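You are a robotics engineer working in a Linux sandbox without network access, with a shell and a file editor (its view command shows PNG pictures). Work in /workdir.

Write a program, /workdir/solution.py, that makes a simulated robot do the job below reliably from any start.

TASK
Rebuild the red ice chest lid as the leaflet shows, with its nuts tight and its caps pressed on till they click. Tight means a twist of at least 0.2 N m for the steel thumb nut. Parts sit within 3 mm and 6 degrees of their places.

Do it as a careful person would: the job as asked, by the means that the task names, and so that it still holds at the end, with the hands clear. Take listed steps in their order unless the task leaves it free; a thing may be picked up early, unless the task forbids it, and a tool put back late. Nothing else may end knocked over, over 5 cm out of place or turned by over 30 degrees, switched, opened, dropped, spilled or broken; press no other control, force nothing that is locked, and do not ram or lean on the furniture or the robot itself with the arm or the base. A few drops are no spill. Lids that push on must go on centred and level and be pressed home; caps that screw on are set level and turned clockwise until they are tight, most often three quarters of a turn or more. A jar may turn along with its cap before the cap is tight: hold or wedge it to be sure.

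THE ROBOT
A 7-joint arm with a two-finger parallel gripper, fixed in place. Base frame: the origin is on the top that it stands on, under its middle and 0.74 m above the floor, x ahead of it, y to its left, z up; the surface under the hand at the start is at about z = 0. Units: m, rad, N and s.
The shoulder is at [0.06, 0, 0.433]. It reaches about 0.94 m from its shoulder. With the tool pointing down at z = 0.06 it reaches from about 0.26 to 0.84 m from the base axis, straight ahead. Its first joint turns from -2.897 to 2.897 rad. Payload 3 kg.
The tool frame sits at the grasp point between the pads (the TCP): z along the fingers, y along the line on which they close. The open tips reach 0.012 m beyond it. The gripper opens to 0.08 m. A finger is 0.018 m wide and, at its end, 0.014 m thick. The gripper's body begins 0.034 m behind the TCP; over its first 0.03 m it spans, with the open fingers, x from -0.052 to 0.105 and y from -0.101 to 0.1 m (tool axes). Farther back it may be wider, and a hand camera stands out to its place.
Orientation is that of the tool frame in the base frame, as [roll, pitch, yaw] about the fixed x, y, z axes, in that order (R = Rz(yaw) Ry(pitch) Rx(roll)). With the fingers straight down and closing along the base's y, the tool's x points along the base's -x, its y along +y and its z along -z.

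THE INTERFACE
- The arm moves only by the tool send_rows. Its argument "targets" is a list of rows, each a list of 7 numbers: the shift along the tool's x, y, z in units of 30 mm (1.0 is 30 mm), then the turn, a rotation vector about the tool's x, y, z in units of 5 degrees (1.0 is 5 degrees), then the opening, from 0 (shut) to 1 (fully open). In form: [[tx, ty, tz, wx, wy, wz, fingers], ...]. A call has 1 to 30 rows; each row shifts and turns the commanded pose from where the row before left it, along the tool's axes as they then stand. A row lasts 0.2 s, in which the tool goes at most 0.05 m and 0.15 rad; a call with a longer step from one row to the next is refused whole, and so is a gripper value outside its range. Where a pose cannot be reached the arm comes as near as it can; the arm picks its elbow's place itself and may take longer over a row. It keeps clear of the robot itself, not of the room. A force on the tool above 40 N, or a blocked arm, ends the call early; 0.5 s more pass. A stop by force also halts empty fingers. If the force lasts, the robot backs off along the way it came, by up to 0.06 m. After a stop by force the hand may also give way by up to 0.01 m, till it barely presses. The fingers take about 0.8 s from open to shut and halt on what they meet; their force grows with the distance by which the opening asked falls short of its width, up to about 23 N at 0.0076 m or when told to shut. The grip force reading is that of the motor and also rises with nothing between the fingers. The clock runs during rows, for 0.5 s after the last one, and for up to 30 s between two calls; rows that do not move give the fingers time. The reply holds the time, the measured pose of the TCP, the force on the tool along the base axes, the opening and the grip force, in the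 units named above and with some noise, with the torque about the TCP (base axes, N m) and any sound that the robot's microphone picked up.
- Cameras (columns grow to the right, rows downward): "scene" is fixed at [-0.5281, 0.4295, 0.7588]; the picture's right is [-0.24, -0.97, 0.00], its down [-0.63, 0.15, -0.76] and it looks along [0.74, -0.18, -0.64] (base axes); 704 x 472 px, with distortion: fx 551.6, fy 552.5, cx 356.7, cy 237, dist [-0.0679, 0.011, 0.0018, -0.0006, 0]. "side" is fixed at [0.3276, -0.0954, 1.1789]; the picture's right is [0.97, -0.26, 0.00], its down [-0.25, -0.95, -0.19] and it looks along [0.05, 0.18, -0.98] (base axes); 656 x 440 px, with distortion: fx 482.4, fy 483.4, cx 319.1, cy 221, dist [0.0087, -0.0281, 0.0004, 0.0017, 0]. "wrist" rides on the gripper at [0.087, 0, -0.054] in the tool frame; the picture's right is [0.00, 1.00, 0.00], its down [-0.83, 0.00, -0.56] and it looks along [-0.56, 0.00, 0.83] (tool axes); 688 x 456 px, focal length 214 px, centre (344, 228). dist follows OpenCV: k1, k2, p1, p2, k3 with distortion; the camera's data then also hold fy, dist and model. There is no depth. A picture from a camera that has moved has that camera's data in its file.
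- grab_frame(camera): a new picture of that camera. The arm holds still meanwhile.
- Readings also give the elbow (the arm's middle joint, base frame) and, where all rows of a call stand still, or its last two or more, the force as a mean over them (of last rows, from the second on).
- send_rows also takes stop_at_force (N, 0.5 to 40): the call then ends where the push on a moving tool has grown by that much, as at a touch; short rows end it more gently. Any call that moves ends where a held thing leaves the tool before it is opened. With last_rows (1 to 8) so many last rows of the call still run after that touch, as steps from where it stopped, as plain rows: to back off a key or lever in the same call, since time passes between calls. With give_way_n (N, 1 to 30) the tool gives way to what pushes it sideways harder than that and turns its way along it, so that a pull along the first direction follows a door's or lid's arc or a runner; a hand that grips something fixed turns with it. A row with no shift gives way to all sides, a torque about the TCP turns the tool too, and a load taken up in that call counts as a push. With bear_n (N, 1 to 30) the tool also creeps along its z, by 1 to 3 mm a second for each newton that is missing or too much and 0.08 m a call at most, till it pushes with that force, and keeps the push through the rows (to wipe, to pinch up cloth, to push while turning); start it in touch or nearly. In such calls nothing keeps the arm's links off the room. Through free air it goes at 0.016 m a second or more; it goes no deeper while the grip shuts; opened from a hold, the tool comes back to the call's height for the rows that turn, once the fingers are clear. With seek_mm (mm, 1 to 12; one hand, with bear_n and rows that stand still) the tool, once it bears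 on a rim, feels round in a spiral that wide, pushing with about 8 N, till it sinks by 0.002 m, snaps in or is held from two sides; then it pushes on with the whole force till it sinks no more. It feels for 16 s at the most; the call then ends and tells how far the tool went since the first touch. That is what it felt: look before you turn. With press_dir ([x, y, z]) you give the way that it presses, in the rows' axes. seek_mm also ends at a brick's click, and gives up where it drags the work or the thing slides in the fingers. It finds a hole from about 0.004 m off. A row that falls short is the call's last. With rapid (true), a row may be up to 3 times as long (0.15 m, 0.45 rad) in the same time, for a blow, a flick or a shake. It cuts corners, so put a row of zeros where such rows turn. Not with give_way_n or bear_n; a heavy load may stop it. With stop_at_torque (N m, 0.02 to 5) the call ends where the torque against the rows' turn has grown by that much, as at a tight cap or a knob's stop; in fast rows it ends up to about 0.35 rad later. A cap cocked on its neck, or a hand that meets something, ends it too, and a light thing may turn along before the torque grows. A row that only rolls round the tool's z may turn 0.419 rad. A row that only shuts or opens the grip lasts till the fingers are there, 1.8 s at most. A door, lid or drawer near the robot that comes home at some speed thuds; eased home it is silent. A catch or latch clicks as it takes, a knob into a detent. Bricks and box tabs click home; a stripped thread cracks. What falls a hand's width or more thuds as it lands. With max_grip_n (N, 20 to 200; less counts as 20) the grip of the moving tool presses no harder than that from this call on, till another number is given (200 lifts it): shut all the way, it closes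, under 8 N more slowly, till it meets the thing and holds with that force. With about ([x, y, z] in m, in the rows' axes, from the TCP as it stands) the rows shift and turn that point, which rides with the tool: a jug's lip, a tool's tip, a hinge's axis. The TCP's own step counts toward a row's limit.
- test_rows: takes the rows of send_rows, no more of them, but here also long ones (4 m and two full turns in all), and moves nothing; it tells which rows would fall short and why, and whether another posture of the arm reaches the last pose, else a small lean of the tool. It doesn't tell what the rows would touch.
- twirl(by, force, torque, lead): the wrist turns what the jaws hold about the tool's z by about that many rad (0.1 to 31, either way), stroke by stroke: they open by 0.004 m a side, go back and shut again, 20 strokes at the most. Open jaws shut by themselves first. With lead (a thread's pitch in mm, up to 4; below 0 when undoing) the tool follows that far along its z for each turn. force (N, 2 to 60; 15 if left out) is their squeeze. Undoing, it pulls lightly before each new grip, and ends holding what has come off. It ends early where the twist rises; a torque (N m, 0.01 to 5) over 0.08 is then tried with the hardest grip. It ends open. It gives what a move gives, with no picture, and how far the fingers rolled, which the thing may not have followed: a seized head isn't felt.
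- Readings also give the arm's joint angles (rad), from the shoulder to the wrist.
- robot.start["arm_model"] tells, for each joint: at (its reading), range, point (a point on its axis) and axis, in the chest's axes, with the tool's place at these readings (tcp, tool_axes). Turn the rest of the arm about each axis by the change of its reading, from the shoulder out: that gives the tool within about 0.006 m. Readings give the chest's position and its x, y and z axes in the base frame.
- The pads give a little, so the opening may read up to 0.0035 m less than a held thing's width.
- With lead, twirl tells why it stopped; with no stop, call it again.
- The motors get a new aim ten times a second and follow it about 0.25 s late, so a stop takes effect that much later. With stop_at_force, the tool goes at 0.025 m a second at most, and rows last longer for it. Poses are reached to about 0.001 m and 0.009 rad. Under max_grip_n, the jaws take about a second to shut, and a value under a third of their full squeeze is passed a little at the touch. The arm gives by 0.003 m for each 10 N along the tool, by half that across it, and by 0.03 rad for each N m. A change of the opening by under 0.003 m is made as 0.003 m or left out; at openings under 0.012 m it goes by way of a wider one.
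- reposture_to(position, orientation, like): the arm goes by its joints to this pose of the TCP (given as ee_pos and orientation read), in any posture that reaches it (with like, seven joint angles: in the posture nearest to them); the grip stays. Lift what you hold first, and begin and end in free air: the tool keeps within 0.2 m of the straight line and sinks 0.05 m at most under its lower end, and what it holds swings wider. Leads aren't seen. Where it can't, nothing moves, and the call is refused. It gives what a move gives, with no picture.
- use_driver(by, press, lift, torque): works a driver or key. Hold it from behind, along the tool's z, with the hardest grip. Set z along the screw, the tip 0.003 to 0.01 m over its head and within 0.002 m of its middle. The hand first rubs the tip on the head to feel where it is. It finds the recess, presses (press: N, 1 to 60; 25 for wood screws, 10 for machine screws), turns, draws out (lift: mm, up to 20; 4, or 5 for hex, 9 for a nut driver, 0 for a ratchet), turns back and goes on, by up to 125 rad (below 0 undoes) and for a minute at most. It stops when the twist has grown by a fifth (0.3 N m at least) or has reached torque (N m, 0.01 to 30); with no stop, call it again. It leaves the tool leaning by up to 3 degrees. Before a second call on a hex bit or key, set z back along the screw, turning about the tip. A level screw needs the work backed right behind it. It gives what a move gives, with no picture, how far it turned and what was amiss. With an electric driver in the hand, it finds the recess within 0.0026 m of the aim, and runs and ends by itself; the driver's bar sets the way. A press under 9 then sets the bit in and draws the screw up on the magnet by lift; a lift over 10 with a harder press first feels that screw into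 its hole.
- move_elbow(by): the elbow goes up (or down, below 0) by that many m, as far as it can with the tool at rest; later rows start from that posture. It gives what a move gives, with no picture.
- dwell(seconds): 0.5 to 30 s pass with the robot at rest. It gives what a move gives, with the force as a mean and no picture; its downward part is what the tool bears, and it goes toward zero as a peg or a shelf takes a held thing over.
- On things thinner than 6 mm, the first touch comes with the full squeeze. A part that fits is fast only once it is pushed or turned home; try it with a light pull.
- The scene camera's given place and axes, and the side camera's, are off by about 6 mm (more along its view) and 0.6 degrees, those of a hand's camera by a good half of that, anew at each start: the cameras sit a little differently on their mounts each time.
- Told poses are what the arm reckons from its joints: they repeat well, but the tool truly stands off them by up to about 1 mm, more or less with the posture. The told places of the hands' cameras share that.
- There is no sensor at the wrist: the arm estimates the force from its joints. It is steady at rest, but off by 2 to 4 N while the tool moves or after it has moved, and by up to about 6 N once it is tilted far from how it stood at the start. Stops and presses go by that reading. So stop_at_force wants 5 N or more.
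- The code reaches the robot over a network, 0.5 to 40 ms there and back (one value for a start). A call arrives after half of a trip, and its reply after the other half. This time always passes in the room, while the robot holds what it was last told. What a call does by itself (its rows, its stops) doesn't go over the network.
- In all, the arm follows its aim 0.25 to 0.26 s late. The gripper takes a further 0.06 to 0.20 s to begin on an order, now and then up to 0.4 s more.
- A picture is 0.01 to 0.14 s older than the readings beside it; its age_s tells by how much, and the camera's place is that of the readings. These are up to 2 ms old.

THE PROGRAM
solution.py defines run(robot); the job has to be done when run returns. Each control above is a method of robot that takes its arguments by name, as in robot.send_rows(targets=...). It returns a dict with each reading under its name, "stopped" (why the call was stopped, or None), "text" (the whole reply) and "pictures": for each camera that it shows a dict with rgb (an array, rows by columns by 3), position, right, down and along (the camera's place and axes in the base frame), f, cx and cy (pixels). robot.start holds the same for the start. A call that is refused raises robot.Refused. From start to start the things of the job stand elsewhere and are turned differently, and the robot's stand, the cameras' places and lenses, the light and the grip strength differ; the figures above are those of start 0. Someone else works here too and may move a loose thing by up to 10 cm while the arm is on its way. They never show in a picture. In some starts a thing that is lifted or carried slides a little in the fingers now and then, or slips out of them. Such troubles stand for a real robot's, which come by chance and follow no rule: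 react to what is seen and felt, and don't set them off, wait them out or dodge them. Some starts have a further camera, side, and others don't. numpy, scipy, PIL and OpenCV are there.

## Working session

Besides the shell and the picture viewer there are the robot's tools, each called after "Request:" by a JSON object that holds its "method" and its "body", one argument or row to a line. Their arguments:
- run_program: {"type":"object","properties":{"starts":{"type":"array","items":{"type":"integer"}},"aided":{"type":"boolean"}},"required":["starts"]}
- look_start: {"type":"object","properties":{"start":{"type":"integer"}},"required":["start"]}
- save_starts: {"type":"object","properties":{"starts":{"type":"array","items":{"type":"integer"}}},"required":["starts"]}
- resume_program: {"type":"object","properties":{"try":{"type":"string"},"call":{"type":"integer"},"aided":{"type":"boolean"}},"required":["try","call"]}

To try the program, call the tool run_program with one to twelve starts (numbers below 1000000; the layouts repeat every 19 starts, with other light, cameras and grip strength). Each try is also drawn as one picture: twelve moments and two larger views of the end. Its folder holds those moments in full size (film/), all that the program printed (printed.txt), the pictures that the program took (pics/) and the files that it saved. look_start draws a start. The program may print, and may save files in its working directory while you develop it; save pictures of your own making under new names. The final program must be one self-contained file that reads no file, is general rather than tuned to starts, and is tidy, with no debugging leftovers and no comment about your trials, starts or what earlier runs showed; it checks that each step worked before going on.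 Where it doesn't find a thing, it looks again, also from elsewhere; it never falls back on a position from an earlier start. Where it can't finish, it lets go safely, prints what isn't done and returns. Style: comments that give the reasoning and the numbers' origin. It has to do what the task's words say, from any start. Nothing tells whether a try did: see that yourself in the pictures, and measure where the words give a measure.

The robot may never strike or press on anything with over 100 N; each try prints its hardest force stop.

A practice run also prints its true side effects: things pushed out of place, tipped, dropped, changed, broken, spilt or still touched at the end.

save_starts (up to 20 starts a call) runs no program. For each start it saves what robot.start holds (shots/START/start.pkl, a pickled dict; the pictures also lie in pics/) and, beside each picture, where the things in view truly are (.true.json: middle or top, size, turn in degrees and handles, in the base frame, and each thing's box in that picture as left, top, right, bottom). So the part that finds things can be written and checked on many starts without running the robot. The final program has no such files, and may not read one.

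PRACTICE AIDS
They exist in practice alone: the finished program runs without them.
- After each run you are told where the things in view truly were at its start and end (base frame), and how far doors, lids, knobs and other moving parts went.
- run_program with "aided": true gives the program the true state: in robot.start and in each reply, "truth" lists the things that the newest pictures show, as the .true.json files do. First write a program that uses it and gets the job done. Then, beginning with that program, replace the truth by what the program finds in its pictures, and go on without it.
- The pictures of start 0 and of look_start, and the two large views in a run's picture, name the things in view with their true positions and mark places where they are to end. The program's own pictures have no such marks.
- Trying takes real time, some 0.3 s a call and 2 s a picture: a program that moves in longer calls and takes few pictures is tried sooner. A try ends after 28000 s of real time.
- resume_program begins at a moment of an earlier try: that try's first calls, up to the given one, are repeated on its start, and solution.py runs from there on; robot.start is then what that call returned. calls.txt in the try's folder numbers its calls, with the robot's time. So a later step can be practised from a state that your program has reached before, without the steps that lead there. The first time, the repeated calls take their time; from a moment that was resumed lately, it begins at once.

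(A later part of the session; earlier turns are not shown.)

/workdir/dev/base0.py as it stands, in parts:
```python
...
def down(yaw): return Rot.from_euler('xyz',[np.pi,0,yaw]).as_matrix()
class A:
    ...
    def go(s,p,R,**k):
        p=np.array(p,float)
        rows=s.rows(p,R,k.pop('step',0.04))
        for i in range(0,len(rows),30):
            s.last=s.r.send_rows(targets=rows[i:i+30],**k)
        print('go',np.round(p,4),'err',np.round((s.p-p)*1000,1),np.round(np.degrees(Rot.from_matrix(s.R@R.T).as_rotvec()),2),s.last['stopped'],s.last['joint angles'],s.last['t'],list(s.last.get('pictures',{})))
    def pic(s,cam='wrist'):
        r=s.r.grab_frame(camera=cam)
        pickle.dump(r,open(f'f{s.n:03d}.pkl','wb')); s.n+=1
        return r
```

```bash
cd /workdir; ls runs/003_start17 runs/003_start17/pics; cat runs/003_start17/calls.txt | head; head -c 3000 runs/003_start17/printed.txt; python3 -c "
from PIL import Image
import glob
fs=sorted(glob.glob('runs/003_start17/pics/*wrist.png'))
print(fs)
"
```

```text
runs/003_start17:
calls.txt
f000.pkl
f001.pkl
f002.pkl
f003.pkl
f004.pkl
f005.pkl
f006.pkl
f007.pkl
f008.pkl
f009.pkl
f010.pkl
film
film.png
pics
printed.txt
solution.py

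runs/003_start17/pics:
000_scene.json
000_scene.png
000_side.json
000_side.png
000_wrist.json
000_wrist.png
002_wrist.json
002_wrist.png
004_wrist.json
004_wrist.png
007_wrist.json
007_wrist.png
009_wrist.json
009_wrist.png
011_wrist.json
011_wrist.png
013_wrist.json
013_wrist.png
016_wrist.json
016_wrist.png
018_wrist.json
018_wrist.png
022_wrist.json
022_wrist.png
024_wrist.json
024_wrist.png
026_wrist.json
026_wrist.png
1 1.8 s send_rows
2 1.8 s grab_frame
3 3.6 s send_rows
4 3.6 s grab_frame
5 5.2 s send_rows
6 5.2 s grab_frame
7 6.6 s send_rows
8 6.6 s grab_frame
9 8.0 s send_rows
10 8.0 s grab_frame
['Refused', 'start']
[{'name': 'long foam block', 'centre': [0.439, -0.49, 0.015], 'size': [0.041, 0.09, 0.03], 'yaw': -31.0, 'tilt': 0, 'foot_top_z': [0.0, 0.03]}, {'name': 'short foam block', 'centre': [0.423, -0.178, 0.015], 'size': [0.041, 0.064, 0.03], 'yaw': -1.0, 'tilt': 0, 'foot_top_z': [0.0, 0.03]}, {'name': 'short foam block', 'centre': [0.112, -0.568, 0.015], 'size': [0.041, 0.064, 0.03], 'yaw': -55.0, 'tilt': 0, 'foot_top_z': [0.0, 0.03]}, {'name': 'long foam block', 'centre': [0.44, -0.371, 0.015], 'size': [0.041, 0.09, 0.03], 'yaw': -9.0, 'tilt': 0, 'foot_top_z': [0.0, 0.03]}, {'name': 'lid liner', 'centre': [0.293, -0.025, 0.016], 'size': [0.282, 0.105, 0.032], 'yaw': 0.0, 'tilt': 0, 'foot_top_z': [0.0, 0.032]}, {'name': 'hinge leaf', 'centre': [0.065, -0.368, 0.006], 'size': [0.05, 0.044, 0.012], 'yaw': -161.0, 'tilt': 0, 'foot_top_z': [0.0, 0.012]}, {'name': 'hinge leaf', 'centre': [0.195, -0.723, 0.006], 'size': [0.05, 0.044, 0.012], 'yaw': 123.0, 'tilt': 0, 'foot_top_z': [0.0, 0.012]}, {'name': 'latch catch', 'centre': [0.306, -0.535, 0.008], 'size': [0.052, 0.048, 0.015], 'yaw': 108.0, 'tilt': 0, 'foot_top_z': [0.0, 0.015]}, {'name': 'steel thumb nut',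 'centre': [0.54, -0.545, 0.009], 'size': [0.025, 0.025, 0.018], 'yaw': -131.0, 'tilt': 0, 'foot_top_z': [0.0, 0.018]}, {'name': 'steel thumb nut', 'centre': [0.526, -0.664, 0.009], 'size': [0.025, 0.025, 0.018], 'yaw': 66.0, 'tilt': 0, 'foot_top_z': [0.0, 0.018]}, {'name': 'steel thumb nut', 'centre': [-0.011, -0.402, 0.009], 'size': [0.025, 0.025, 0.018], 'yaw': -29.0, 'tilt': 0, 'foot_top_z': [0.0, 0.018]}, {'name': 'press cap', 'centre': [0.396, -0.686, 0.009], 'size': [0.018, 0.018, 0.017], 'yaw': -70.0, 'tilt': 0, 'foot_top_z': [0.0, 0.017]}, {'name': 'press cap', 'centre': [0.086, -0.302, 0.009], 'size': [0.018, 0.018, 0.017], 'yaw': -107.0, 'tilt': 0, 'foot_top_z': [0.0, 0.017]}, {'name': 'press cap', 'centre': [0.465, -0.63, 0.009], 'size': [0.018, 0.018, 0.017], 'yaw': -105.0, 'tilt': 0, 'foot_top_z': [0.0, 0.017]}, {'name': 'press cap', 'centre': [0.418, -0.639, 0.009], 'size': [0.018, 0.018, 0.017], 'yaw': 142.0, 'tilt': 0, 'foot_top_z': [0.0, 0.017]}, {'name': 'lid shell', 'centre': [0.26, -0.31, 0.022], 'size': [0.296, 0.196, 0.043], 'yaw': -90.0, 'tilt': 0, 'foot_top_z': [0.0, 0.043]}]
go [ 0.3  -0.3   0.35] err [ 0.  -0.3 -0.4] [-0.09  0.11  0.03] None [-1.187, -0.4, 0.302, 2.698, 0.152, 0.833, -1.012] 1.8 []
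t: 1.8
ee_pos: [0.3, -0.3003, 0.3496]
orientation: [-3.14, -0.002, -3.141]
force: [1.0, 0.3, -0.1]
ft_torque: [-0.03, 0.16, -0.05]
opening: 0.0801
gripper_force: 0.0
joint angles: [-1.187, -0.4, 0.302, 2.698, 0.152, 0.833, -1.012]
elbow: [0.064, 0.0559, 0.7551]
joints allow a turn about the tool's z of: [3.665, -3.491]
chest position: [0.0, 0.0, 0.433]
chest axes: [[1.0, 0.0, 0.0], [0.0, 1.0, 0.0], [0.0, 0.0, 1.0]]
dict_keys(['stopped', 'text', 't', 'ee_pos', 'orientation', 'force', 'ft_torque', 'opening', 'gripper_force', 'joint angles', 'elbow', "joints all['runs/003_start17/pics/000_wrist.png', 'runs/003_start17/pics/002_wrist.png', 'runs/003_start17/pics/004_wrist.png', 'runs/003_start17/pics/007_wrist.png', 'runs/003_start17/pics/009_wrist.png', 'runs/003_start17/pics/011_wrist.png', 'runs/003_start17/pics/013_wrist.png', 'runs/003_start17/pics/016_wrist.png', 'runs/003_start17/pics/018_wrist.png', 'runs/003_start17/pics/022_wrist.png', 'runs/003_start17/pics/024_wrist.png', 'runs/003_start17/pics/026_wrist.png']
```

```bash
cd /workdir; cat > dev/mont.py <<'EOF'
import sys
from PIL import Image
def mont(fs,out,cols=2,scale=1.0):
    ims=[Image.open(f).convert('RGB') for f in fs]
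    w,h=int(ims[0].width*scale),int(ims[0].height*scale)
    W=Image.new('RGB',(cols*w,-(-len(ims)//cols)*h))
    for i,im in enumerate(ims): W.paste(im.resize((w,h),Image.LANCZOS),((i%cols)*w,(i//cols)*h))
    W.save(out)
if __name__=='__main__':
    mont(sys.argv[4:],sys.argv[1],int(sys.argv[2]),float(sys.argv[3]))
EOF
cd runs/003_start17/pics; python3 ../../../dev/mont.py /tmp/a.png 2 1.3 004_wrist.png 007_wrist.png 009_wrist.png 011_wrist.png
```

```text
(no output)
```

View /tmp/a.png

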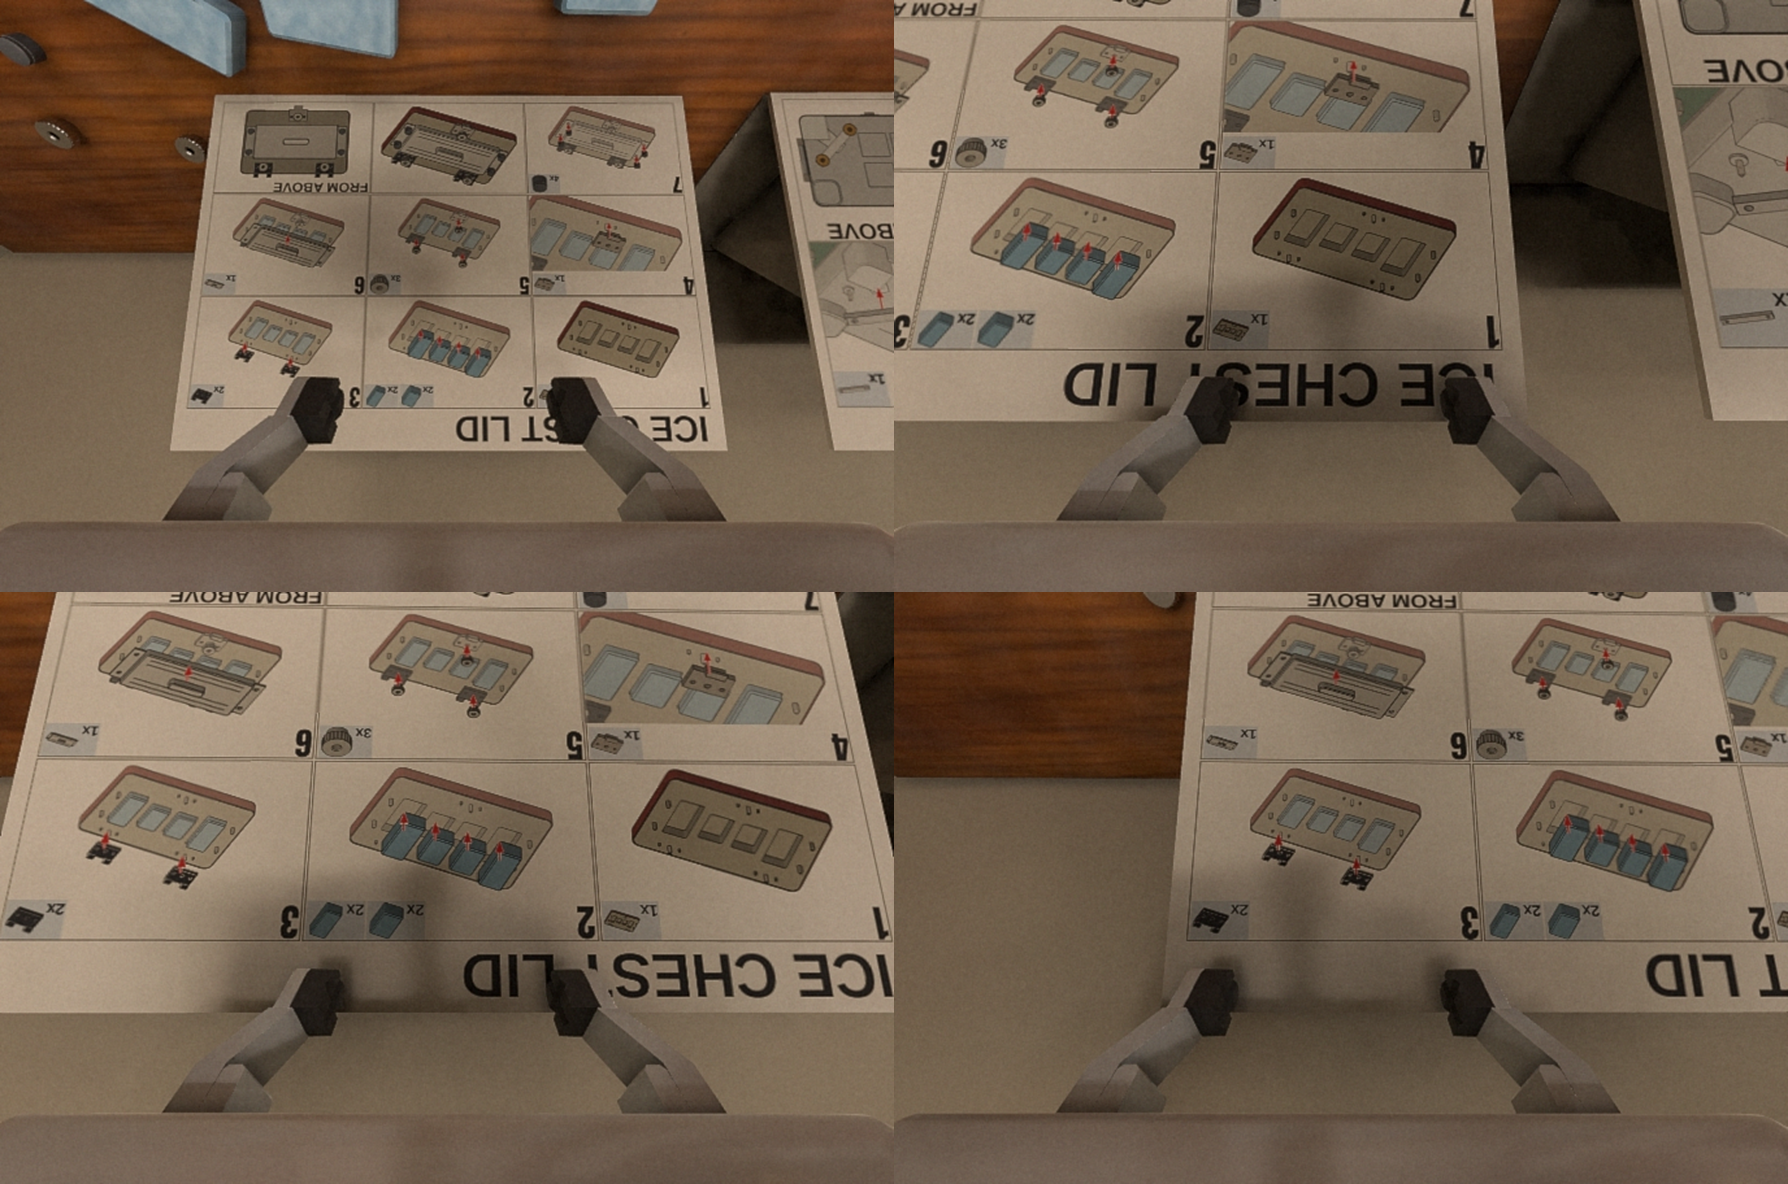

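```bash
cd /workdir/runs/003_start17/pics; python3 -c "
from PIL import Image
a=Image.open('018_wrist.png').rotate(180); b=Image.open('016_wrist.png').rotate(180)
W=Image.new('RGB',(1720,1300))
W.paste(a.crop((0,200,688,456)).resize((1720,640),Image.LANCZOS),(0,0))
W.paste(b.crop((0,200,688,456)).resize((1720,640),Image.LANCZOS),(0,650))
W.save('/tmp/a.png')
"; python3 ../../../dev/mont.py /tmp/b.png 2 1.3 002_wrist.png 022_wrist.png 024_wrist.png 026_wrist.png
```

```text
(no output)
```

View /tmp/a.png

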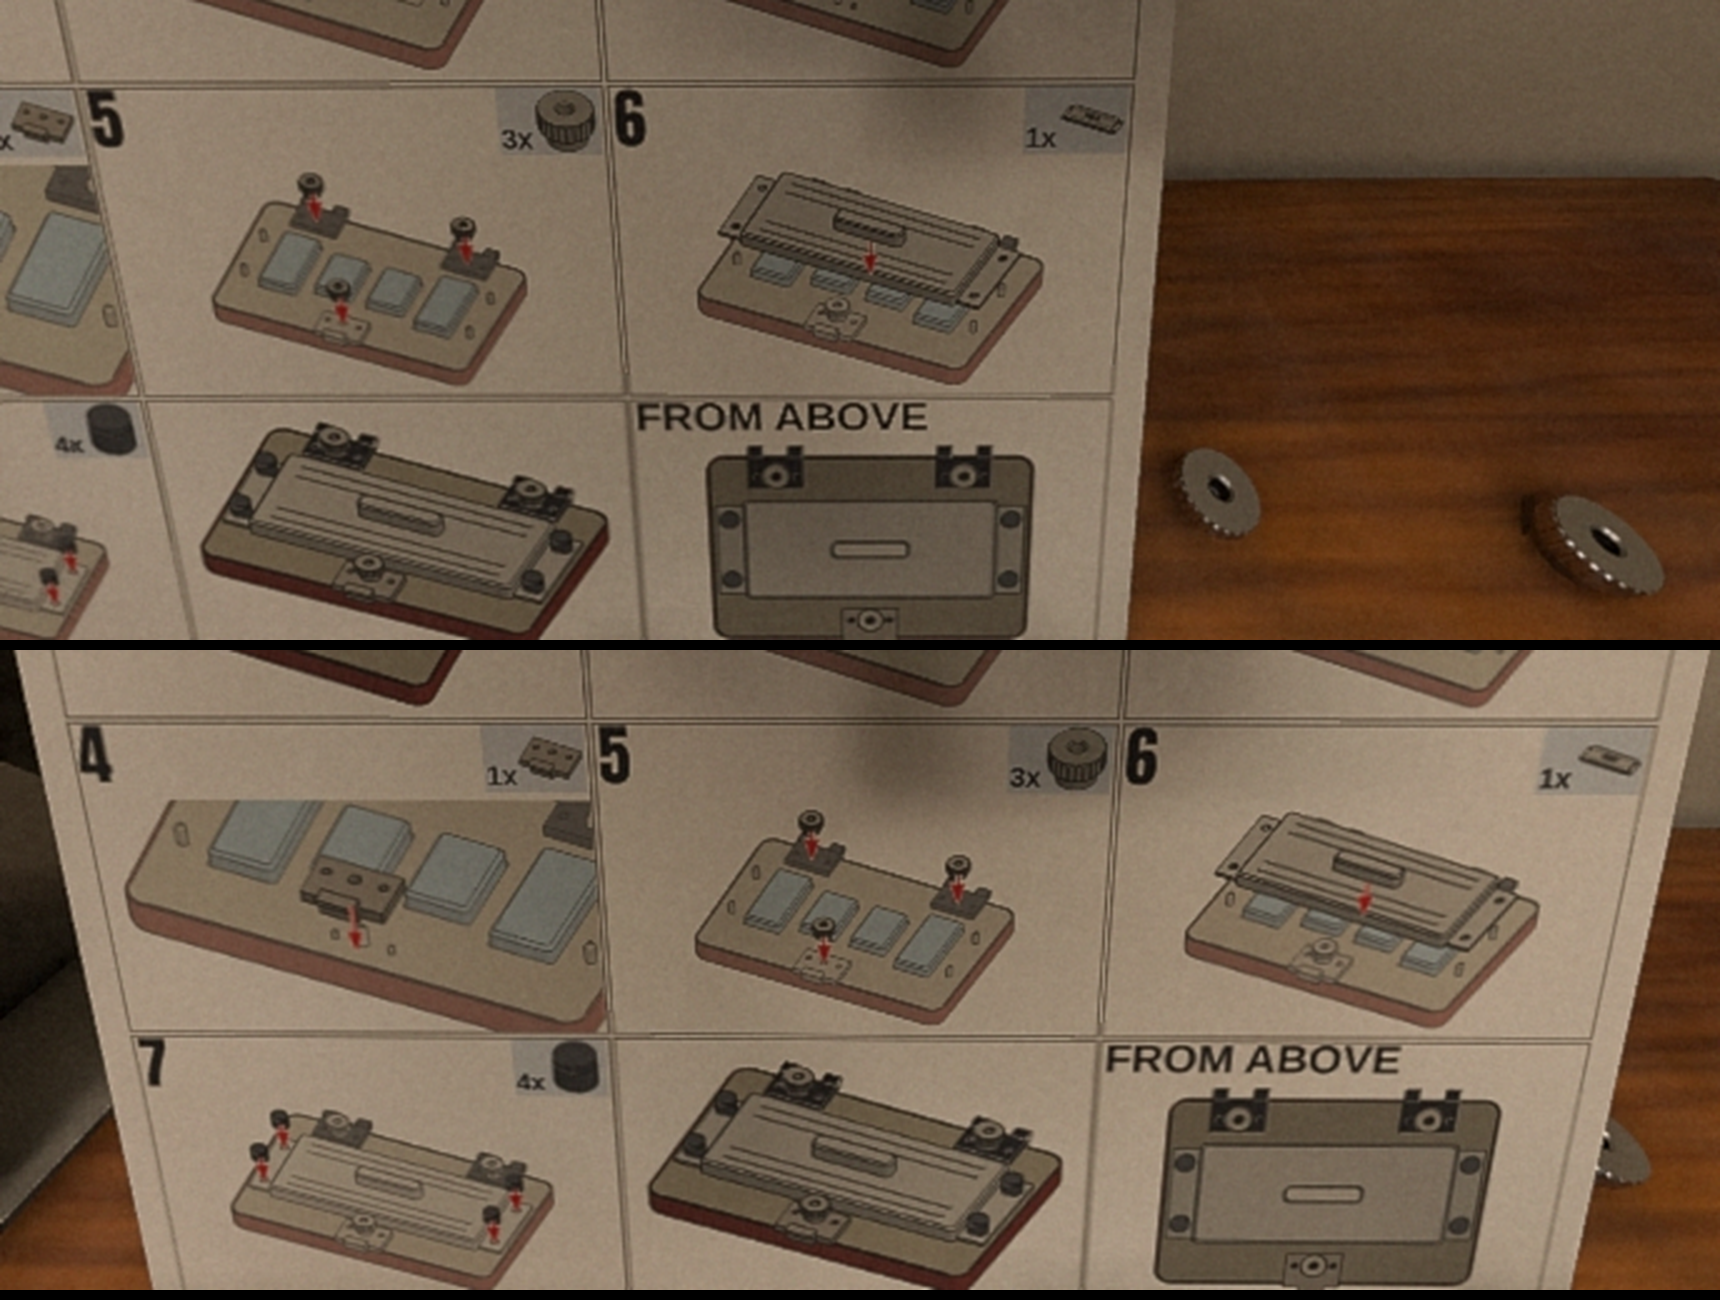

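View /tmp/b.png

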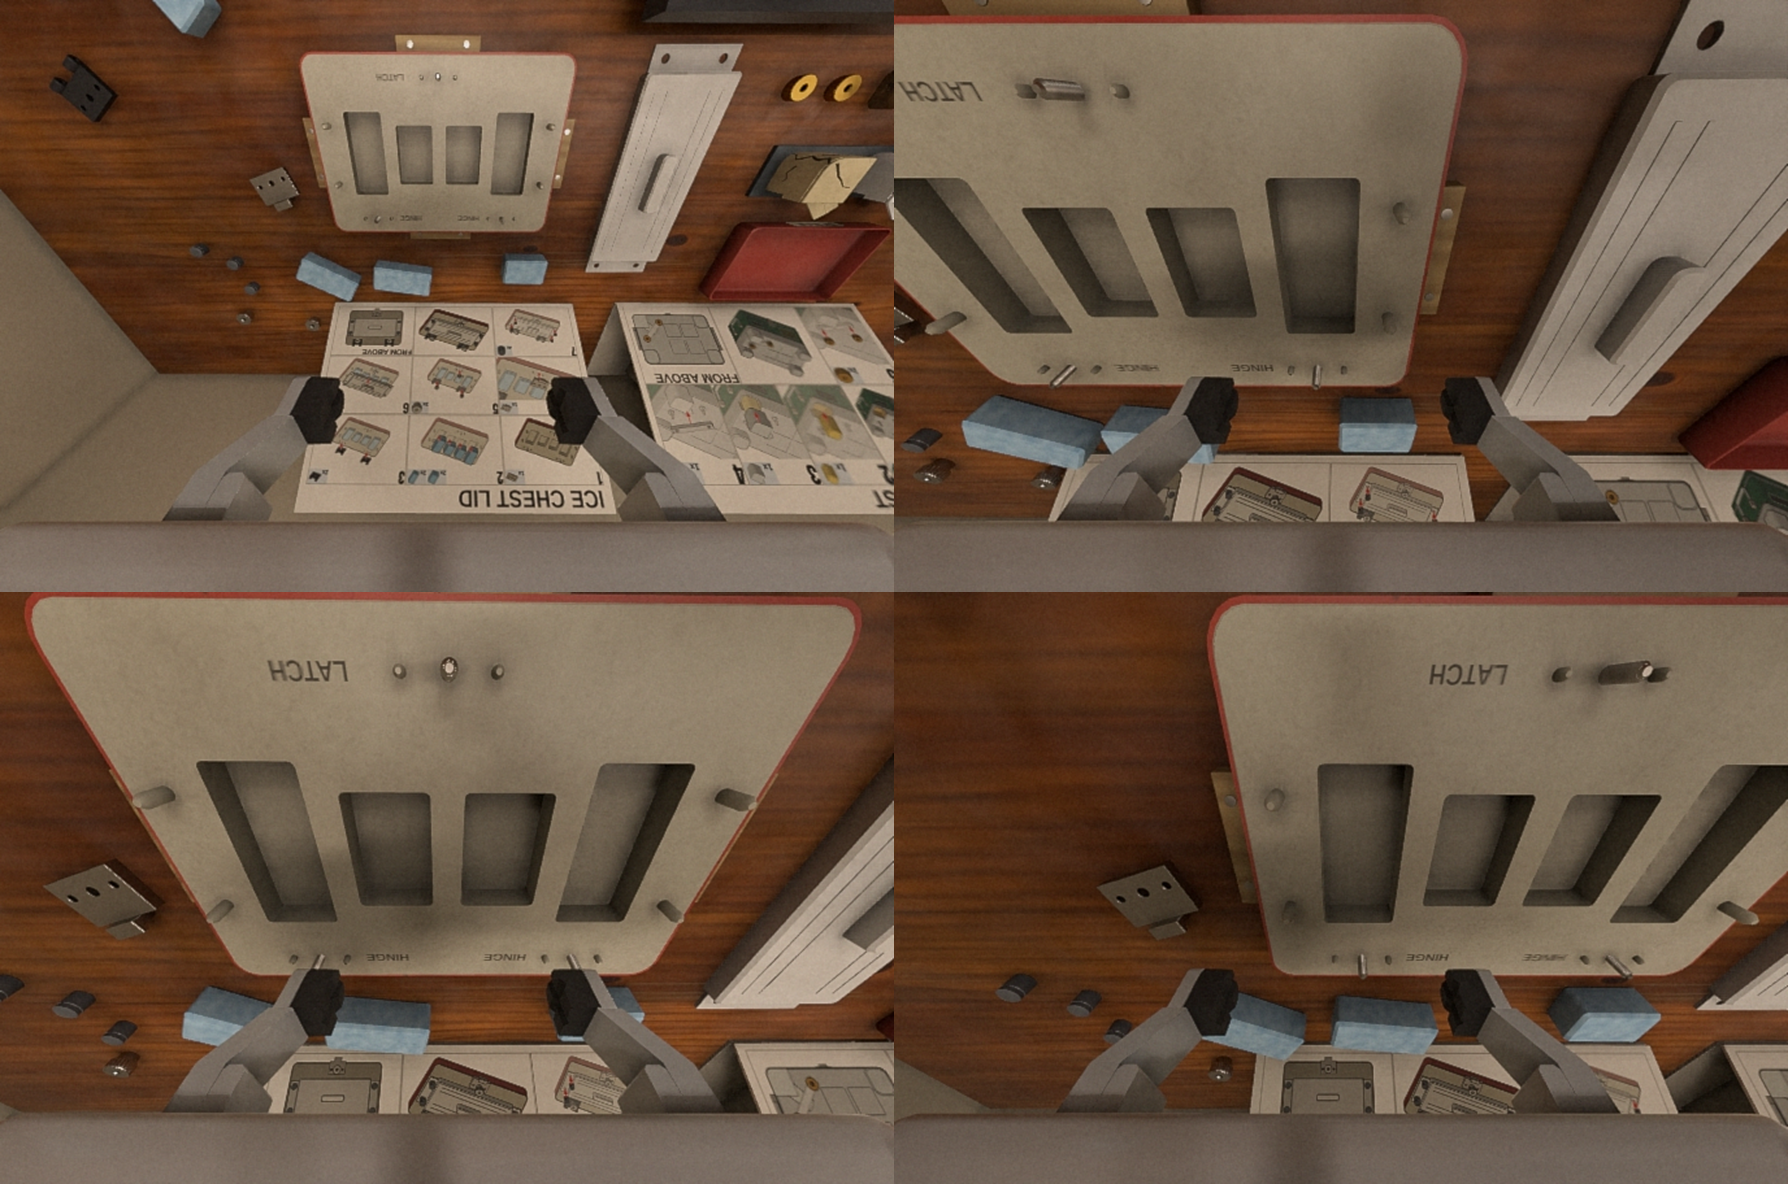

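```bash
cd /workdir; cat > dev/cam.py <<'EOF'
import numpy as np, cv2, json, pickle
def load(png):
    d=json.load(open(png[:-4]+'.json')); d={k:(np.array(v) if isinstance(v,list) else v) for k,v in d.items()}
    d['rgb']=cv2.imread(png)[:,:,::-1].copy(); return d
def project(c,P):
    P=np.asarray(P,float); d=P-c['position']
    z=d@c['along']; x=d@c['right']/z; y=d@c['down']/z
    if 'dist' in c:
        k1,k2,p1,p2,k3=c['dist']; r2=x*x+y*y; k=1+k1*r2+k2*r2*r2+k3*r2**3
        x,y=x*k+2*p1*x*y+p2*(r2+2*x*x), y*k+p1*(r2+2*y*y)+2*p2*x*y
    uv=np.stack([c['f']*x+c['cx'],c.get('fy',c['f'])*y+c['cy']],-1)
    uv[z<0.02]=-1e4
    return uv
def ortho(c,x0,x1,y0,y1,z,res,T=None):
    xs=np.arange(x0,x1,res); ys=np.arange(y1,y0,-res)
    X,Y=np.meshgrid(xs,ys); P=np.stack([X,Y,np.full_like(X,z)],-1)
    if T is not None:
        a=T[2]; P=P@np.array([[np.cos(a),np.sin(a),0],[-np.sin(a),np.cos(a),0],[0,0,1]])+[T[0],T[1],0]
    uv=project(c,P).astype(np.float32)
    return cv2.remap(c['rgb'],uv[...,0],uv[...,1],cv2.INTER_CUBIC)
def grid(im,x0,y1,res,step):
    im=im.copy(); h,w=im.shape[:2]
    for x in np.arange(np.ceil(x0/step)*step,x0+w*res,step):
        u=int(round((x-x0)/res)); im[:,min(u,w-1)]=im[:,min(u,w-1)]//2+np.array([0,127,0],np.uint8)*(1 if abs(x)>1e-6 else 0)
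    for y in np.arange(np.floor(y1/step)*step,y1-h*res,-step):
        v=int(round((y1-y)/res)); im[min(v,h-1)]=im[min(v,h-1)]//2+np.array([0,127,0],np.uint8)*(1 if abs(y)>1e-6 else 0)
    return im
def save(f,im): cv2.imwrite(f,np.ascontiguousarray(im[:,:,::-1]))
EOF
python3 - <<'EOF'
import sys; sys.path.insert(0,'dev')
from cam import *
rows=[]
for z in (0.1,0.03):
  for group in ([(3,'side'),(5,'scene'),(7,'scene'),(6,'side')],):
    ims=[grid(ortho(load(f'shots/{s}/pics/000_{c}.png'),-0.3,0.45,-0.3,0.45,z,0.0016),-0.3,0.45,0.0016,0.1) for s,c in group]
    rows.append(np.hstack(ims))
save('/tmp/a.png',np.vstack(rows))
EOF
```

```text
(no output)
```

View /tmp/a.png

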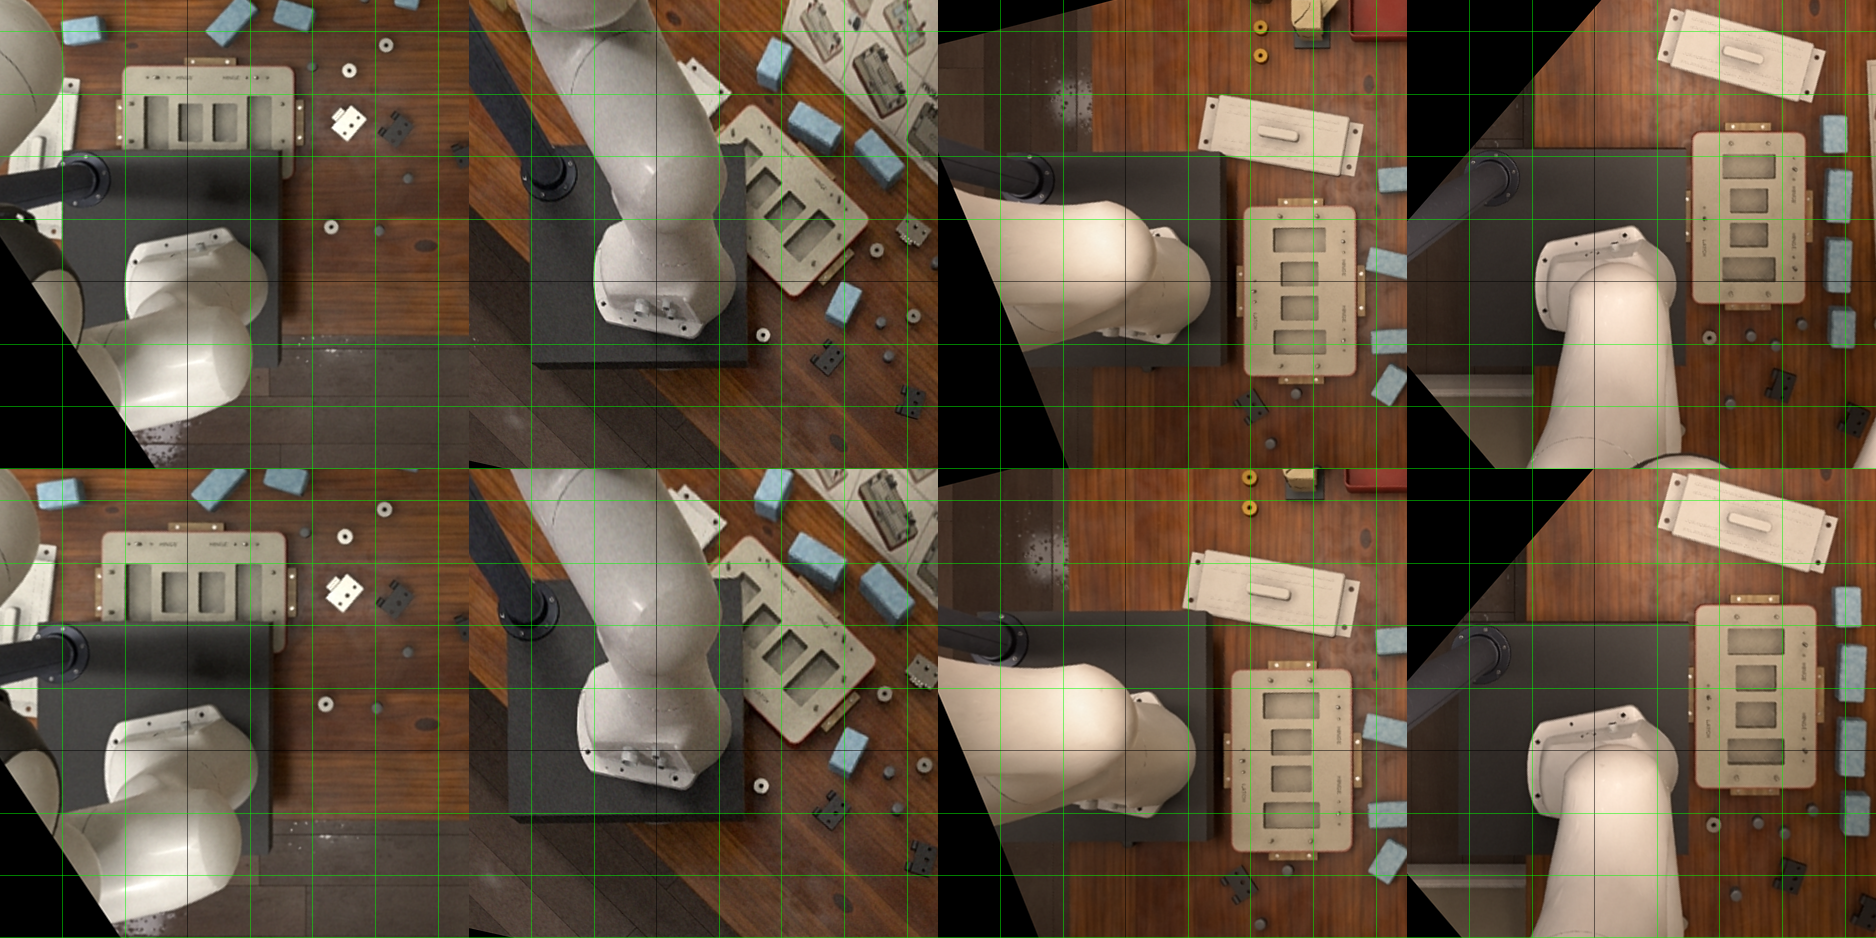

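```bash
cd /workdir; cat dev/base0.py > solution.py; cat >> solution.py <<'EOF'
def run(robot):
    a=A(robot)
    def raw(rows,**k):
        p0,R0=a.p,a.R
        a.last=robot.send_rows(targets=rows,**k)
        print(' raw',rows[0],len(rows),'moved',np.round(R0.T@(a.p-p0)*1000,2),np.round(np.degrees(Rot.from_matrix(R0.T@a.R).as_rotvec()),2),a.last['force'],a.last['opening'],a.last['t'])
    a.go([0.28,-0.31,0.20],down(np.pi))
    for i in range(3): raw([[0,0,0,0,0,0,1]])
    for i in range(6): raw([[0.01,0,0,0,0,0,1]])
    for i in range(6): raw([[-0.01,0,0,0,0,0,1]])
    for i in range(4): raw([[0,0.02,0,0,0,0,1]])
    for i in range(4): raw([[0,0,0.02,0,0,0,1]])
    for i in range(4): raw([[0,0,0,0.05,0,0,1]])
    raw([[0,0,0,0,0,0,1]]*10)
    C=np.array([0.26,-0.31,0])
    for yaw in (180,135,90,45,0,90,180,225,270):
        R=down(np.radians(yaw))
        a.go(C+[0,0,0.16]-R@[0.045,0,0],R); a.pic()
    r=robot.test_rows(targets=[[0,0,1,0,0,0,1],[0,8,0,0,0,0,1],[0,-30,0,0,0,0,1]]); print(r)
    for nm,c in (('hinge',(0.065,-0.368)),('latch',(0.306,-0.535)),('nut',(-0.011,-0.402)),('cap',(0.086,-0.302))):
        for yaw in (180,90,0):
            R=down(np.radians(yaw))
            a.go(np.array([*c,0.10]),R)
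            a.go(np.array([*c,0.045])-R@[0.04,0,0],R); a.pic()
            a.go(np.array([*c,0.10]),R)
EOF
```

```text
(no output)
```

Request:
{"method": "run_program", "body": {
  "starts": [17]
}}

```text
start 17: the program ran to its end; ended at 114 s after 96 calls; force stops 0; side effects: none; picture: runs/004_start17/film.png
truly, at the start (base frame, m): long foam block middle [0.439, -0.49, 0.015], turned -31.0 degrees; short foam block middle [0.423, -0.178, 0.015], turned -1.0 degrees; short foam block middle [0.112, -0.568, 0.015], turned -55.0 degrees; long foam block middle [0.44, -0.371, 0.015], turned -9.0 degrees; lid liner middle [0.293, -0.025, 0.016], turned 0.0 degrees; hinge leaf middle [0.065, -0.368, 0.006], turned -161.0 degrees; hinge leaf middle [0.195, -0.723, 0.006], turned 123.0 degrees; latch catch middle [0.306, -0.535, 0.008], turned 108.0 degrees; steel thumb nut middle [0.54, -0.545, 0.009], turned -131.0 degrees; steel thumb nut middle [0.526, -0.664, 0.009], turned 66.0 degrees; steel thumb nut middle [-0.011, -0.402, 0.009], turned -29.0 degrees; press cap middle [0.396, -0.686, 0.009], turned -70.0 degrees; press cap middle [0.086, -0.302, 0.009], turned -107.0 degrees; press cap middle [0.465, -0.63, 0.009], turned -105.0 degrees; press cap middle [0.418, -0.639, 0.009], turned 142.0 degrees; lid shell middle [0.26, -0.31, 0.022], turned -90.0 degrees
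truly, at the end (base frame, m): long foam block middle [0.439, -0.49, 0.015], turned -31.0 degrees; short foam block middle [0.423, -0.178, 0.015], turned -1.0 degrees; short foam block middle [0.112, -0.568, 0.015], turned -55.0 degrees; long foam block middle [0.44, -0.371, 0.015], turned -9.0 degrees; lid liner middle [0.293, -0.025, 0.016], turned 0.0 degrees; hinge leaf middle [0.065, -0.368, 0.006], turned -161.0 degrees; hinge leaf middle [0.195, -0.723, 0.006], turned 123.0 degrees; latch catch middle [0.306, -0.535, 0.008], turned 108.0 degrees; steel thumb nut middle [0.54, -0.545, 0.009], turned -131.0 degrees; steel thumb nut middle [0.526, -0.664, 0.009], turned 66.0 degrees; steel thumb nut middle [-0.011, -0.402, 0.009], turned -29.0 degrees; press cap middle [0.396, -0.686, 0.009], turned -70.0 degrees; press cap middle [0.086, -0.302, 0.009], turned -107.0 degrees; press cap middle [0.465, -0.63, 0.009], turned -105.0 degrees; press cap middle [0.418, -0.639, 0.009], turned 142.0 degrees; lid shell middle [0.26, -0.31, 0.022], turned -90.0 degrees
.8 []
go [ 0.306 -0.535  0.1  ] err [-0.6  0.7 -0.2] [ 0.09 -0.4   0.  ] None [-0.157, 1.18, -1.023, 1.913, 1.332, 0.953, 1.257] 76.8 []
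go [-0.011 -0.402  0.1  ] err [ 0.  -0.7  1.2] [-0.09  0.11  0.21] None [-0.504, 0.874, -0.974, 2.484, 1.494, 0.688, -2.735] 82.7 []
go [ 0.029 -0.402  0.045] err [ 0.   0.  -0.2] [ 0.09  0.23 -0.09] None [-0.522, 0.984, -0.815, 2.402, 1.648, 0.651, -2.719] 83.7 []
go [-0.011 -0.402  0.1  ] err [0.  0.5 0.4] [ 0.09 -0.   -0.02] None [-0.501, 0.881, -0.976, 2.484, 1.496, 0.696, -2.73] 84.7 []
go [-0.011 -0.402  0.1  ] err [-0.3  0.4 -0.1] [ 0.   -0.03  0.01] None [-0.482, 0.908, -0.993, 2.482, 1.517, 0.723, -1.164] 88.0 []
go [-0.011 -0.442  0.045] err [-0.2 -0.1 -0.4] [0.23 0.03 0.07] None [-0.616, 1.075, -0.871, 2.283, 1.583, 0.74, -1.152] 88.9 []
go [-0.011 -0.402  0.1  ] err [ 0.3 -0.7  1. ] [-0.69 -0.15 -0.33] None [-0.483, 0.899, -0.99, 2.485, 1.529, 0.712, -1.171] 89.9 []
go [-0.011 -0.402  0.1  ] err [ 0.   0.3 -1. ] [0.21 0.   0.  ] None [-0.463, 0.935, -1.007, 2.48, 1.527, 0.75, 0.408] 93.3 []
go [-0.051 -0.402  0.045] err [ 0.3  0.3 -0.7] [ 0.32 -0.11  0.17] None [-0.646, 1.087, -0.892, 2.367, 1.669, 0.768, 0.26] 94.2 []
go [-0.011 -0.402  0.1  ] err [-0.2  0.   0.5] [0.03 0.   0.17] None [-0.466, 0.927, -1.007, 2.482, 1.525, 0.744, 0.401] 95.3 []
go [ 0.086 -0.302  0.1  ] err [-0.4 -0.2  0. ] [-0.09  0.17 -0.09] None [-0.042, 0.792, -0.981, 2.751, 1.737, 0.639, -2.625] 101.3 []
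go [ 0.126 -0.302  0.045] err [ 0.3  0.5 -0.7] [-0.21  0.29 -0.21] None [-0.084, 0.932, -0.782, 2.623, 1.908, 0.637, -2.601] 102.2 []
go [ 0.086 -0.302  0.1  ] err [-0.6 -0.4  1. ] [-0.09 -0.4  -0.09] None [-0.042, 0.792, -0.99, 2.752, 1.735, 0.651, -2.632] 103.2 []
go [ 0.086 -0.302  0.1  ] err [-0.3 -0.6 -0.7] [0.29 0.21 0.41] None [-0.136, 0.714, -0.918, 2.74, 1.695, 0.553, -1.073] 106.7 []
go [ 0.086 -0.342  0.045] err [ 0.2 -0.5 -0.1] [ 0.11  0.21 -0.22] None [-0.3, 0.93, -0.784, 2.545, 1.799, 0.618, -1.114] 107.6 []
go [ 0.086 -0.302  0.1  ] err [ 0.5  1.3 -0.6] [-0.23 -0.38  0.41] None [-0.131, 0.71, -0.922, 2.747, 1.726, 0.557, -1.098] 108.6 []
go [ 0.086 -0.302  0.1  ] err [-0.5 -0.8 -0.4] [ 0.03  0.11 -0.52] None [-0.23, 0.642, -0.846, 2.738, 1.682, 0.466, 0.489] 112.0 []
go [ 0.046 -0.302  0.045] err [-0.6 -0.1 -0.1] [0.02 0.11 0.11] None [-0.4, 0.885, -0.744, 2.632, 1.916, 0.59, 0.232] 113.0 []
go [ 0.086 -0.302  0.1  ] err [-0.2  0.4  0.3] [-0.09  0.    0.  ] None [-0.227, 0.639, -0.848, 2.742, 1.688, 0.466, 0.475] 114.0 []
```

```bash
cd /workdir; head -40 runs/004_start17/printed.txt; cd runs/004_start17/pics; ls *wrist.png | tr '\n' ' '; F=($(ls *wrist.png)); python3 - "${F[@]:10:12}" <<'EOF'
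import sys
from PIL import Image
W=Image.new('RGB',(6*320,2*400))
for i,f in enumerate(sys.argv[1:]):
    W.paste(Image.open(f).crop((264,70,424,270)).resize((320,400),Image.LANCZOS),((i%6)*320,(i//6)*400))
W.save('/tmp/a.png')
EOF
```

```text
go [ 0.28 -0.31  0.2 ] err [0.3 0.3 0.2] [-0.09  0.11  0.03] None [-1.192, 0.035, 0.234, 2.787, -0.033, 0.319, -0.929] 1.8 []
 raw [0, 0, 0, 0, 0, 0, 1] 1 moved [0.1 0.  0.1] [-0.07 -0.23 -0.06] [1.0, 0.2, 0.1] 0.0801 2.5
 raw [0, 0, 0, 0, 0, 0, 1] 1 moved [ 0.  -0.1  0. ] [0. 0. 0.] [0.9, 0.2, 0.0] 0.0801 3.3
 raw [0, 0, 0, 0, 0, 0, 1] 1 moved [0. 0. 0.] [0. 0. 0.] [0.9, 0.2, 0.1] 0.0801 4.0
 raw [0.01, 0, 0, 0, 0, 0, 1] 1 moved [0. 0. 0.] [0. 0. 0.] [1.0, 0.2, 0.0] 0.0801 4.7
 raw [0.01, 0, 0, 0, 0, 0, 1] 1 moved [ 1.2 -0.3 -0. ] [0. 0. 0.] [1.0, 0.4, -0.2] 0.0801 5.5
 raw [0.01, 0, 0, 0, 0, 0, 1] 1 moved [-0.1 -0.   0. ] [0. 0. 0.] [1.0, 0.4, -0.2] 0.0801 6.2
 raw [0.01, 0, 0, 0, 0, 0, 1] 1 moved [0. 0. 0.] [0. 0. 0.] [1.0, 0.3, -0.3] 0.0801 7.0
 raw [0.01, 0, 0, 0, 0, 0, 1] 1 moved [ 1.1  0.1 -0. ] [0. 0. 0.] [1.4, 0.4, -0.1] 0.0801 7.7
 raw [0.01, 0, 0, 0, 0, 0, 1] 1 moved [-0.   0.1 -0. ] [0. 0. 0.] [1.4, 0.4, 0.0] 0.0801 8.4
 raw [-0.01, 0, 0, 0, 0, 0, 1] 1 moved [0. 0. 0.] [0. 0. 0.] [1.3, 0.4, 0.0] 0.0801 9.2
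 raw [-0.01, 0, 0, 0, 0, 0, 1] 1 moved [-1.1 -0.2  0.2] [0. 0. 0.] [0.9, 0.4, -0.1] 0.0801 9.9
 raw [-0.01, 0, 0, 0, 0, 0, 1] 1 moved [ 0.3 -0.1 -0.1] [0. 0. 0.] [0.9, 0.4, -0.1] 0.0801 10.7
 raw [-0.01, 0, 0, 0, 0, 0, 1] 1 moved [-0.9  0.4  0. ] [0. 0. 0.] [0.9, 0.4, -0.3] 0.0801 11.4
 raw [-0.01, 0, 0, 0, 0, 0, 1] 1 moved [ 0.1  0.  -0. ] [0. 0. 0.] [1.0, 0.3, -0.3] 0.0801 12.1
 raw [-0.01, 0, 0, 0, 0, 0, 1] 1 moved [0. 0. 0.] [0. 0. 0.] [0.9, 0.5, -0.3] 0.0801 12.9
 raw [0, 0.02, 0, 0, 0, 0, 1] 1 moved [0. 0. 0.] [0. 0. 0.] [1.0, 0.4, -0.3] 0.0801 13.6
 raw [0, 0.02, 0, 0, 0, 0, 1] 1 moved [-1.   1.2  0.1] [0. 0. 0.] [0.1, 0.2, -0.2] 0.0801 14.3
 raw [0, 0.02, 0, 0, 0, 0, 1] 1 moved [ 0.1 -0.1 -0. ] [0. 0. 0.] [0.1, 0.2, -0.2] 0.0801 15.1
 raw [0, 0.02, 0, 0, 0, 0, 1] 1 moved [ 0.1  1.1 -0. ] [0. 0. 0.] [0.2, 0.1, -0.2] 0.0801 15.8
 raw [0, 0, 0.02, 0, 0, 0, 1] 1 moved [ 0.1  0.  -0. ] [0. 0. 0.] [0.2, 0.1, -0.1] 0.0801 16.6
 raw [0, 0, 0.02, 0, 0, 0, 1] 1 moved [ 0.1 -0.2  1. ] [0. 0. 0.] [0.5, 0.0, -0.1] 0.0801 17.3
 raw [0, 0, 0.02, 0, 0, 0, 1] 1 moved [-0.2  0.   1. ] [0. 0. 0.] [0.4, 0.1, 0.2] 0.0801 18.0
 raw [0, 0, 0.02, 0, 0, 0, 1] 1 moved [0. 0. 0.] [0. 0. 0.] [0.4, 0.1, 0.2] 0.0801 18.8
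 raw [0, 0, 0, 0.05, 0, 0, 1] 1 moved [ 0.1  0.  -0. ] [0. 0. 0.] [0.4, 0.0, 0.2] 0.0801 19.5
 raw [0, 0, 0, 0.05, 0, 0, 1] 1 moved [-0.   0.1 -0. ] [ 0.47 -0.11  0.  ] [0.7, 0.4, 0.6] 0.0801 20.2
 raw [0, 0, 0, 0.05, 0, 0, 1] 1 moved [-0.1 -0.   0. ] [0. 0. 0.] [0.6, 0.3, 0.6] 0.0801 21.0
 raw [0, 0, 0, 0.05, 0, 0, 1] 1 moved [-0.   0.2 -0. ] [ 0.63  0.46 -0.01] [0.6, 0.4, 0.8] 0.0801 21.7
 raw [0, 0, 0, 0, 0, 0, 1] 10 moved [0. 0. 0.] [0. 0. 0.] [0.5, 0.4, 0.8] 0.0801 24.3
go [ 0.305 -0.31   0.16 ] err [-0.2  0.2 -1. ] [ 0.09 -0.11 -0.09] None [-1.171, 0.218, 0.22, 2.717, -0.213, 0.216, -0.747] 25.2 []
go [ 0.2918 -0.3418  0.16  ] err [ 0.3 -0.2  0.3] [ 0.15  0.02 -0.18] None [-1.042, 0.237, 0.056, 2.663, -0.052, 0.244, -0.148] 27.2 []
go [ 0.26  -0.355  0.16 ] err [-0.3 -0.2  0.3] [ 0.    0.09 -0.16] None [-0.923, 0.229, -0.112, 2.683, 0.101, 0.234, 0.443] 29.2 []
go [ 0.2282 -0.3418  0.16  ] err [-0.2 -0.7  0.9] [-0.06 -0.23 -0.02] None [-0.789, 0.194, -0.264, 2.761, 0.269, 0.199, 1.045] 31.2 []
go [ 0.215 -0.31   0.16 ] err [ 0.4  0.8 -0.5] [-0.09  0.29  0.  ] None [-0.627, 0.148, -0.386, 2.861, 0.339, 0.154, 1.798] 33.2 []
go [ 0.26  -0.355  0.16 ] err [-0.4 -0.5 -0.5] [ 0.12 -0.21  0.53] None [-0.944, 0.232, -0.093, 2.683, 0.11, 0.23, 0.421] 36.6 []
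go [ 0.305 -0.31   0.16 ] err [0.8 0.2 0. ] [-0.21 -0.11 -0.09] None [-1.166, 0.216, 0.215, 2.719, -0.223, 0.213, -0.735] 40.0 []
go [ 0.2918 -0.2782  0.16  ] err [-0.9  0.7  0.1] [-0.11 -0.02  0.07] None [-1.319, 0.169, 0.356, 2.815, -0.349, 0.176, -1.414] 41.9 []
go [ 0.26  -0.265  0.16 ] err [ 1.  -0.7 -0.2] [ 0.23 -0.02 -0.3 ] None [-1.543, 0.136, 0.497, 2.89, -0.438, 0.148, -2.178] 43.9 []
{'stopped': None, 'text': 'would fall short: row 3 (row 3: the arm is stretched; short by 0.107 m and 0.0 rad; no clear posture reaches the last pose from here)', 'would fall short': 'row 3 (row 3: the arm is stretched; short by 0.107 m and 0.0 rad; no clear posture reaches the last pose from here)', 'pictures': {}}
go [ 0.065 -0.368  0.1  ] err [-0.7  0.1  1.4] [ 0.32 -0.   -0.21] None [-1.614, 0.398, 0.005, 2.74, -0.213, 0.009, -1.395] 47.4 []
000_wrist.png 035_wrist.png 038_wrist.png 040_wrist.png 042_wrist.png 045_wrist.png 047_wrist.png 050_wrist.png 052_wrist.png 054_wrist.png 059_wrist.png 064_wrist.png 069_wrist.png 074_wrist.png 079_wrist.png 084_wrist.png 089_wrist.png 094_wrist.png 099_wrist.png 104_wrist.png 109_wrist.png 114_wrist.png 
```

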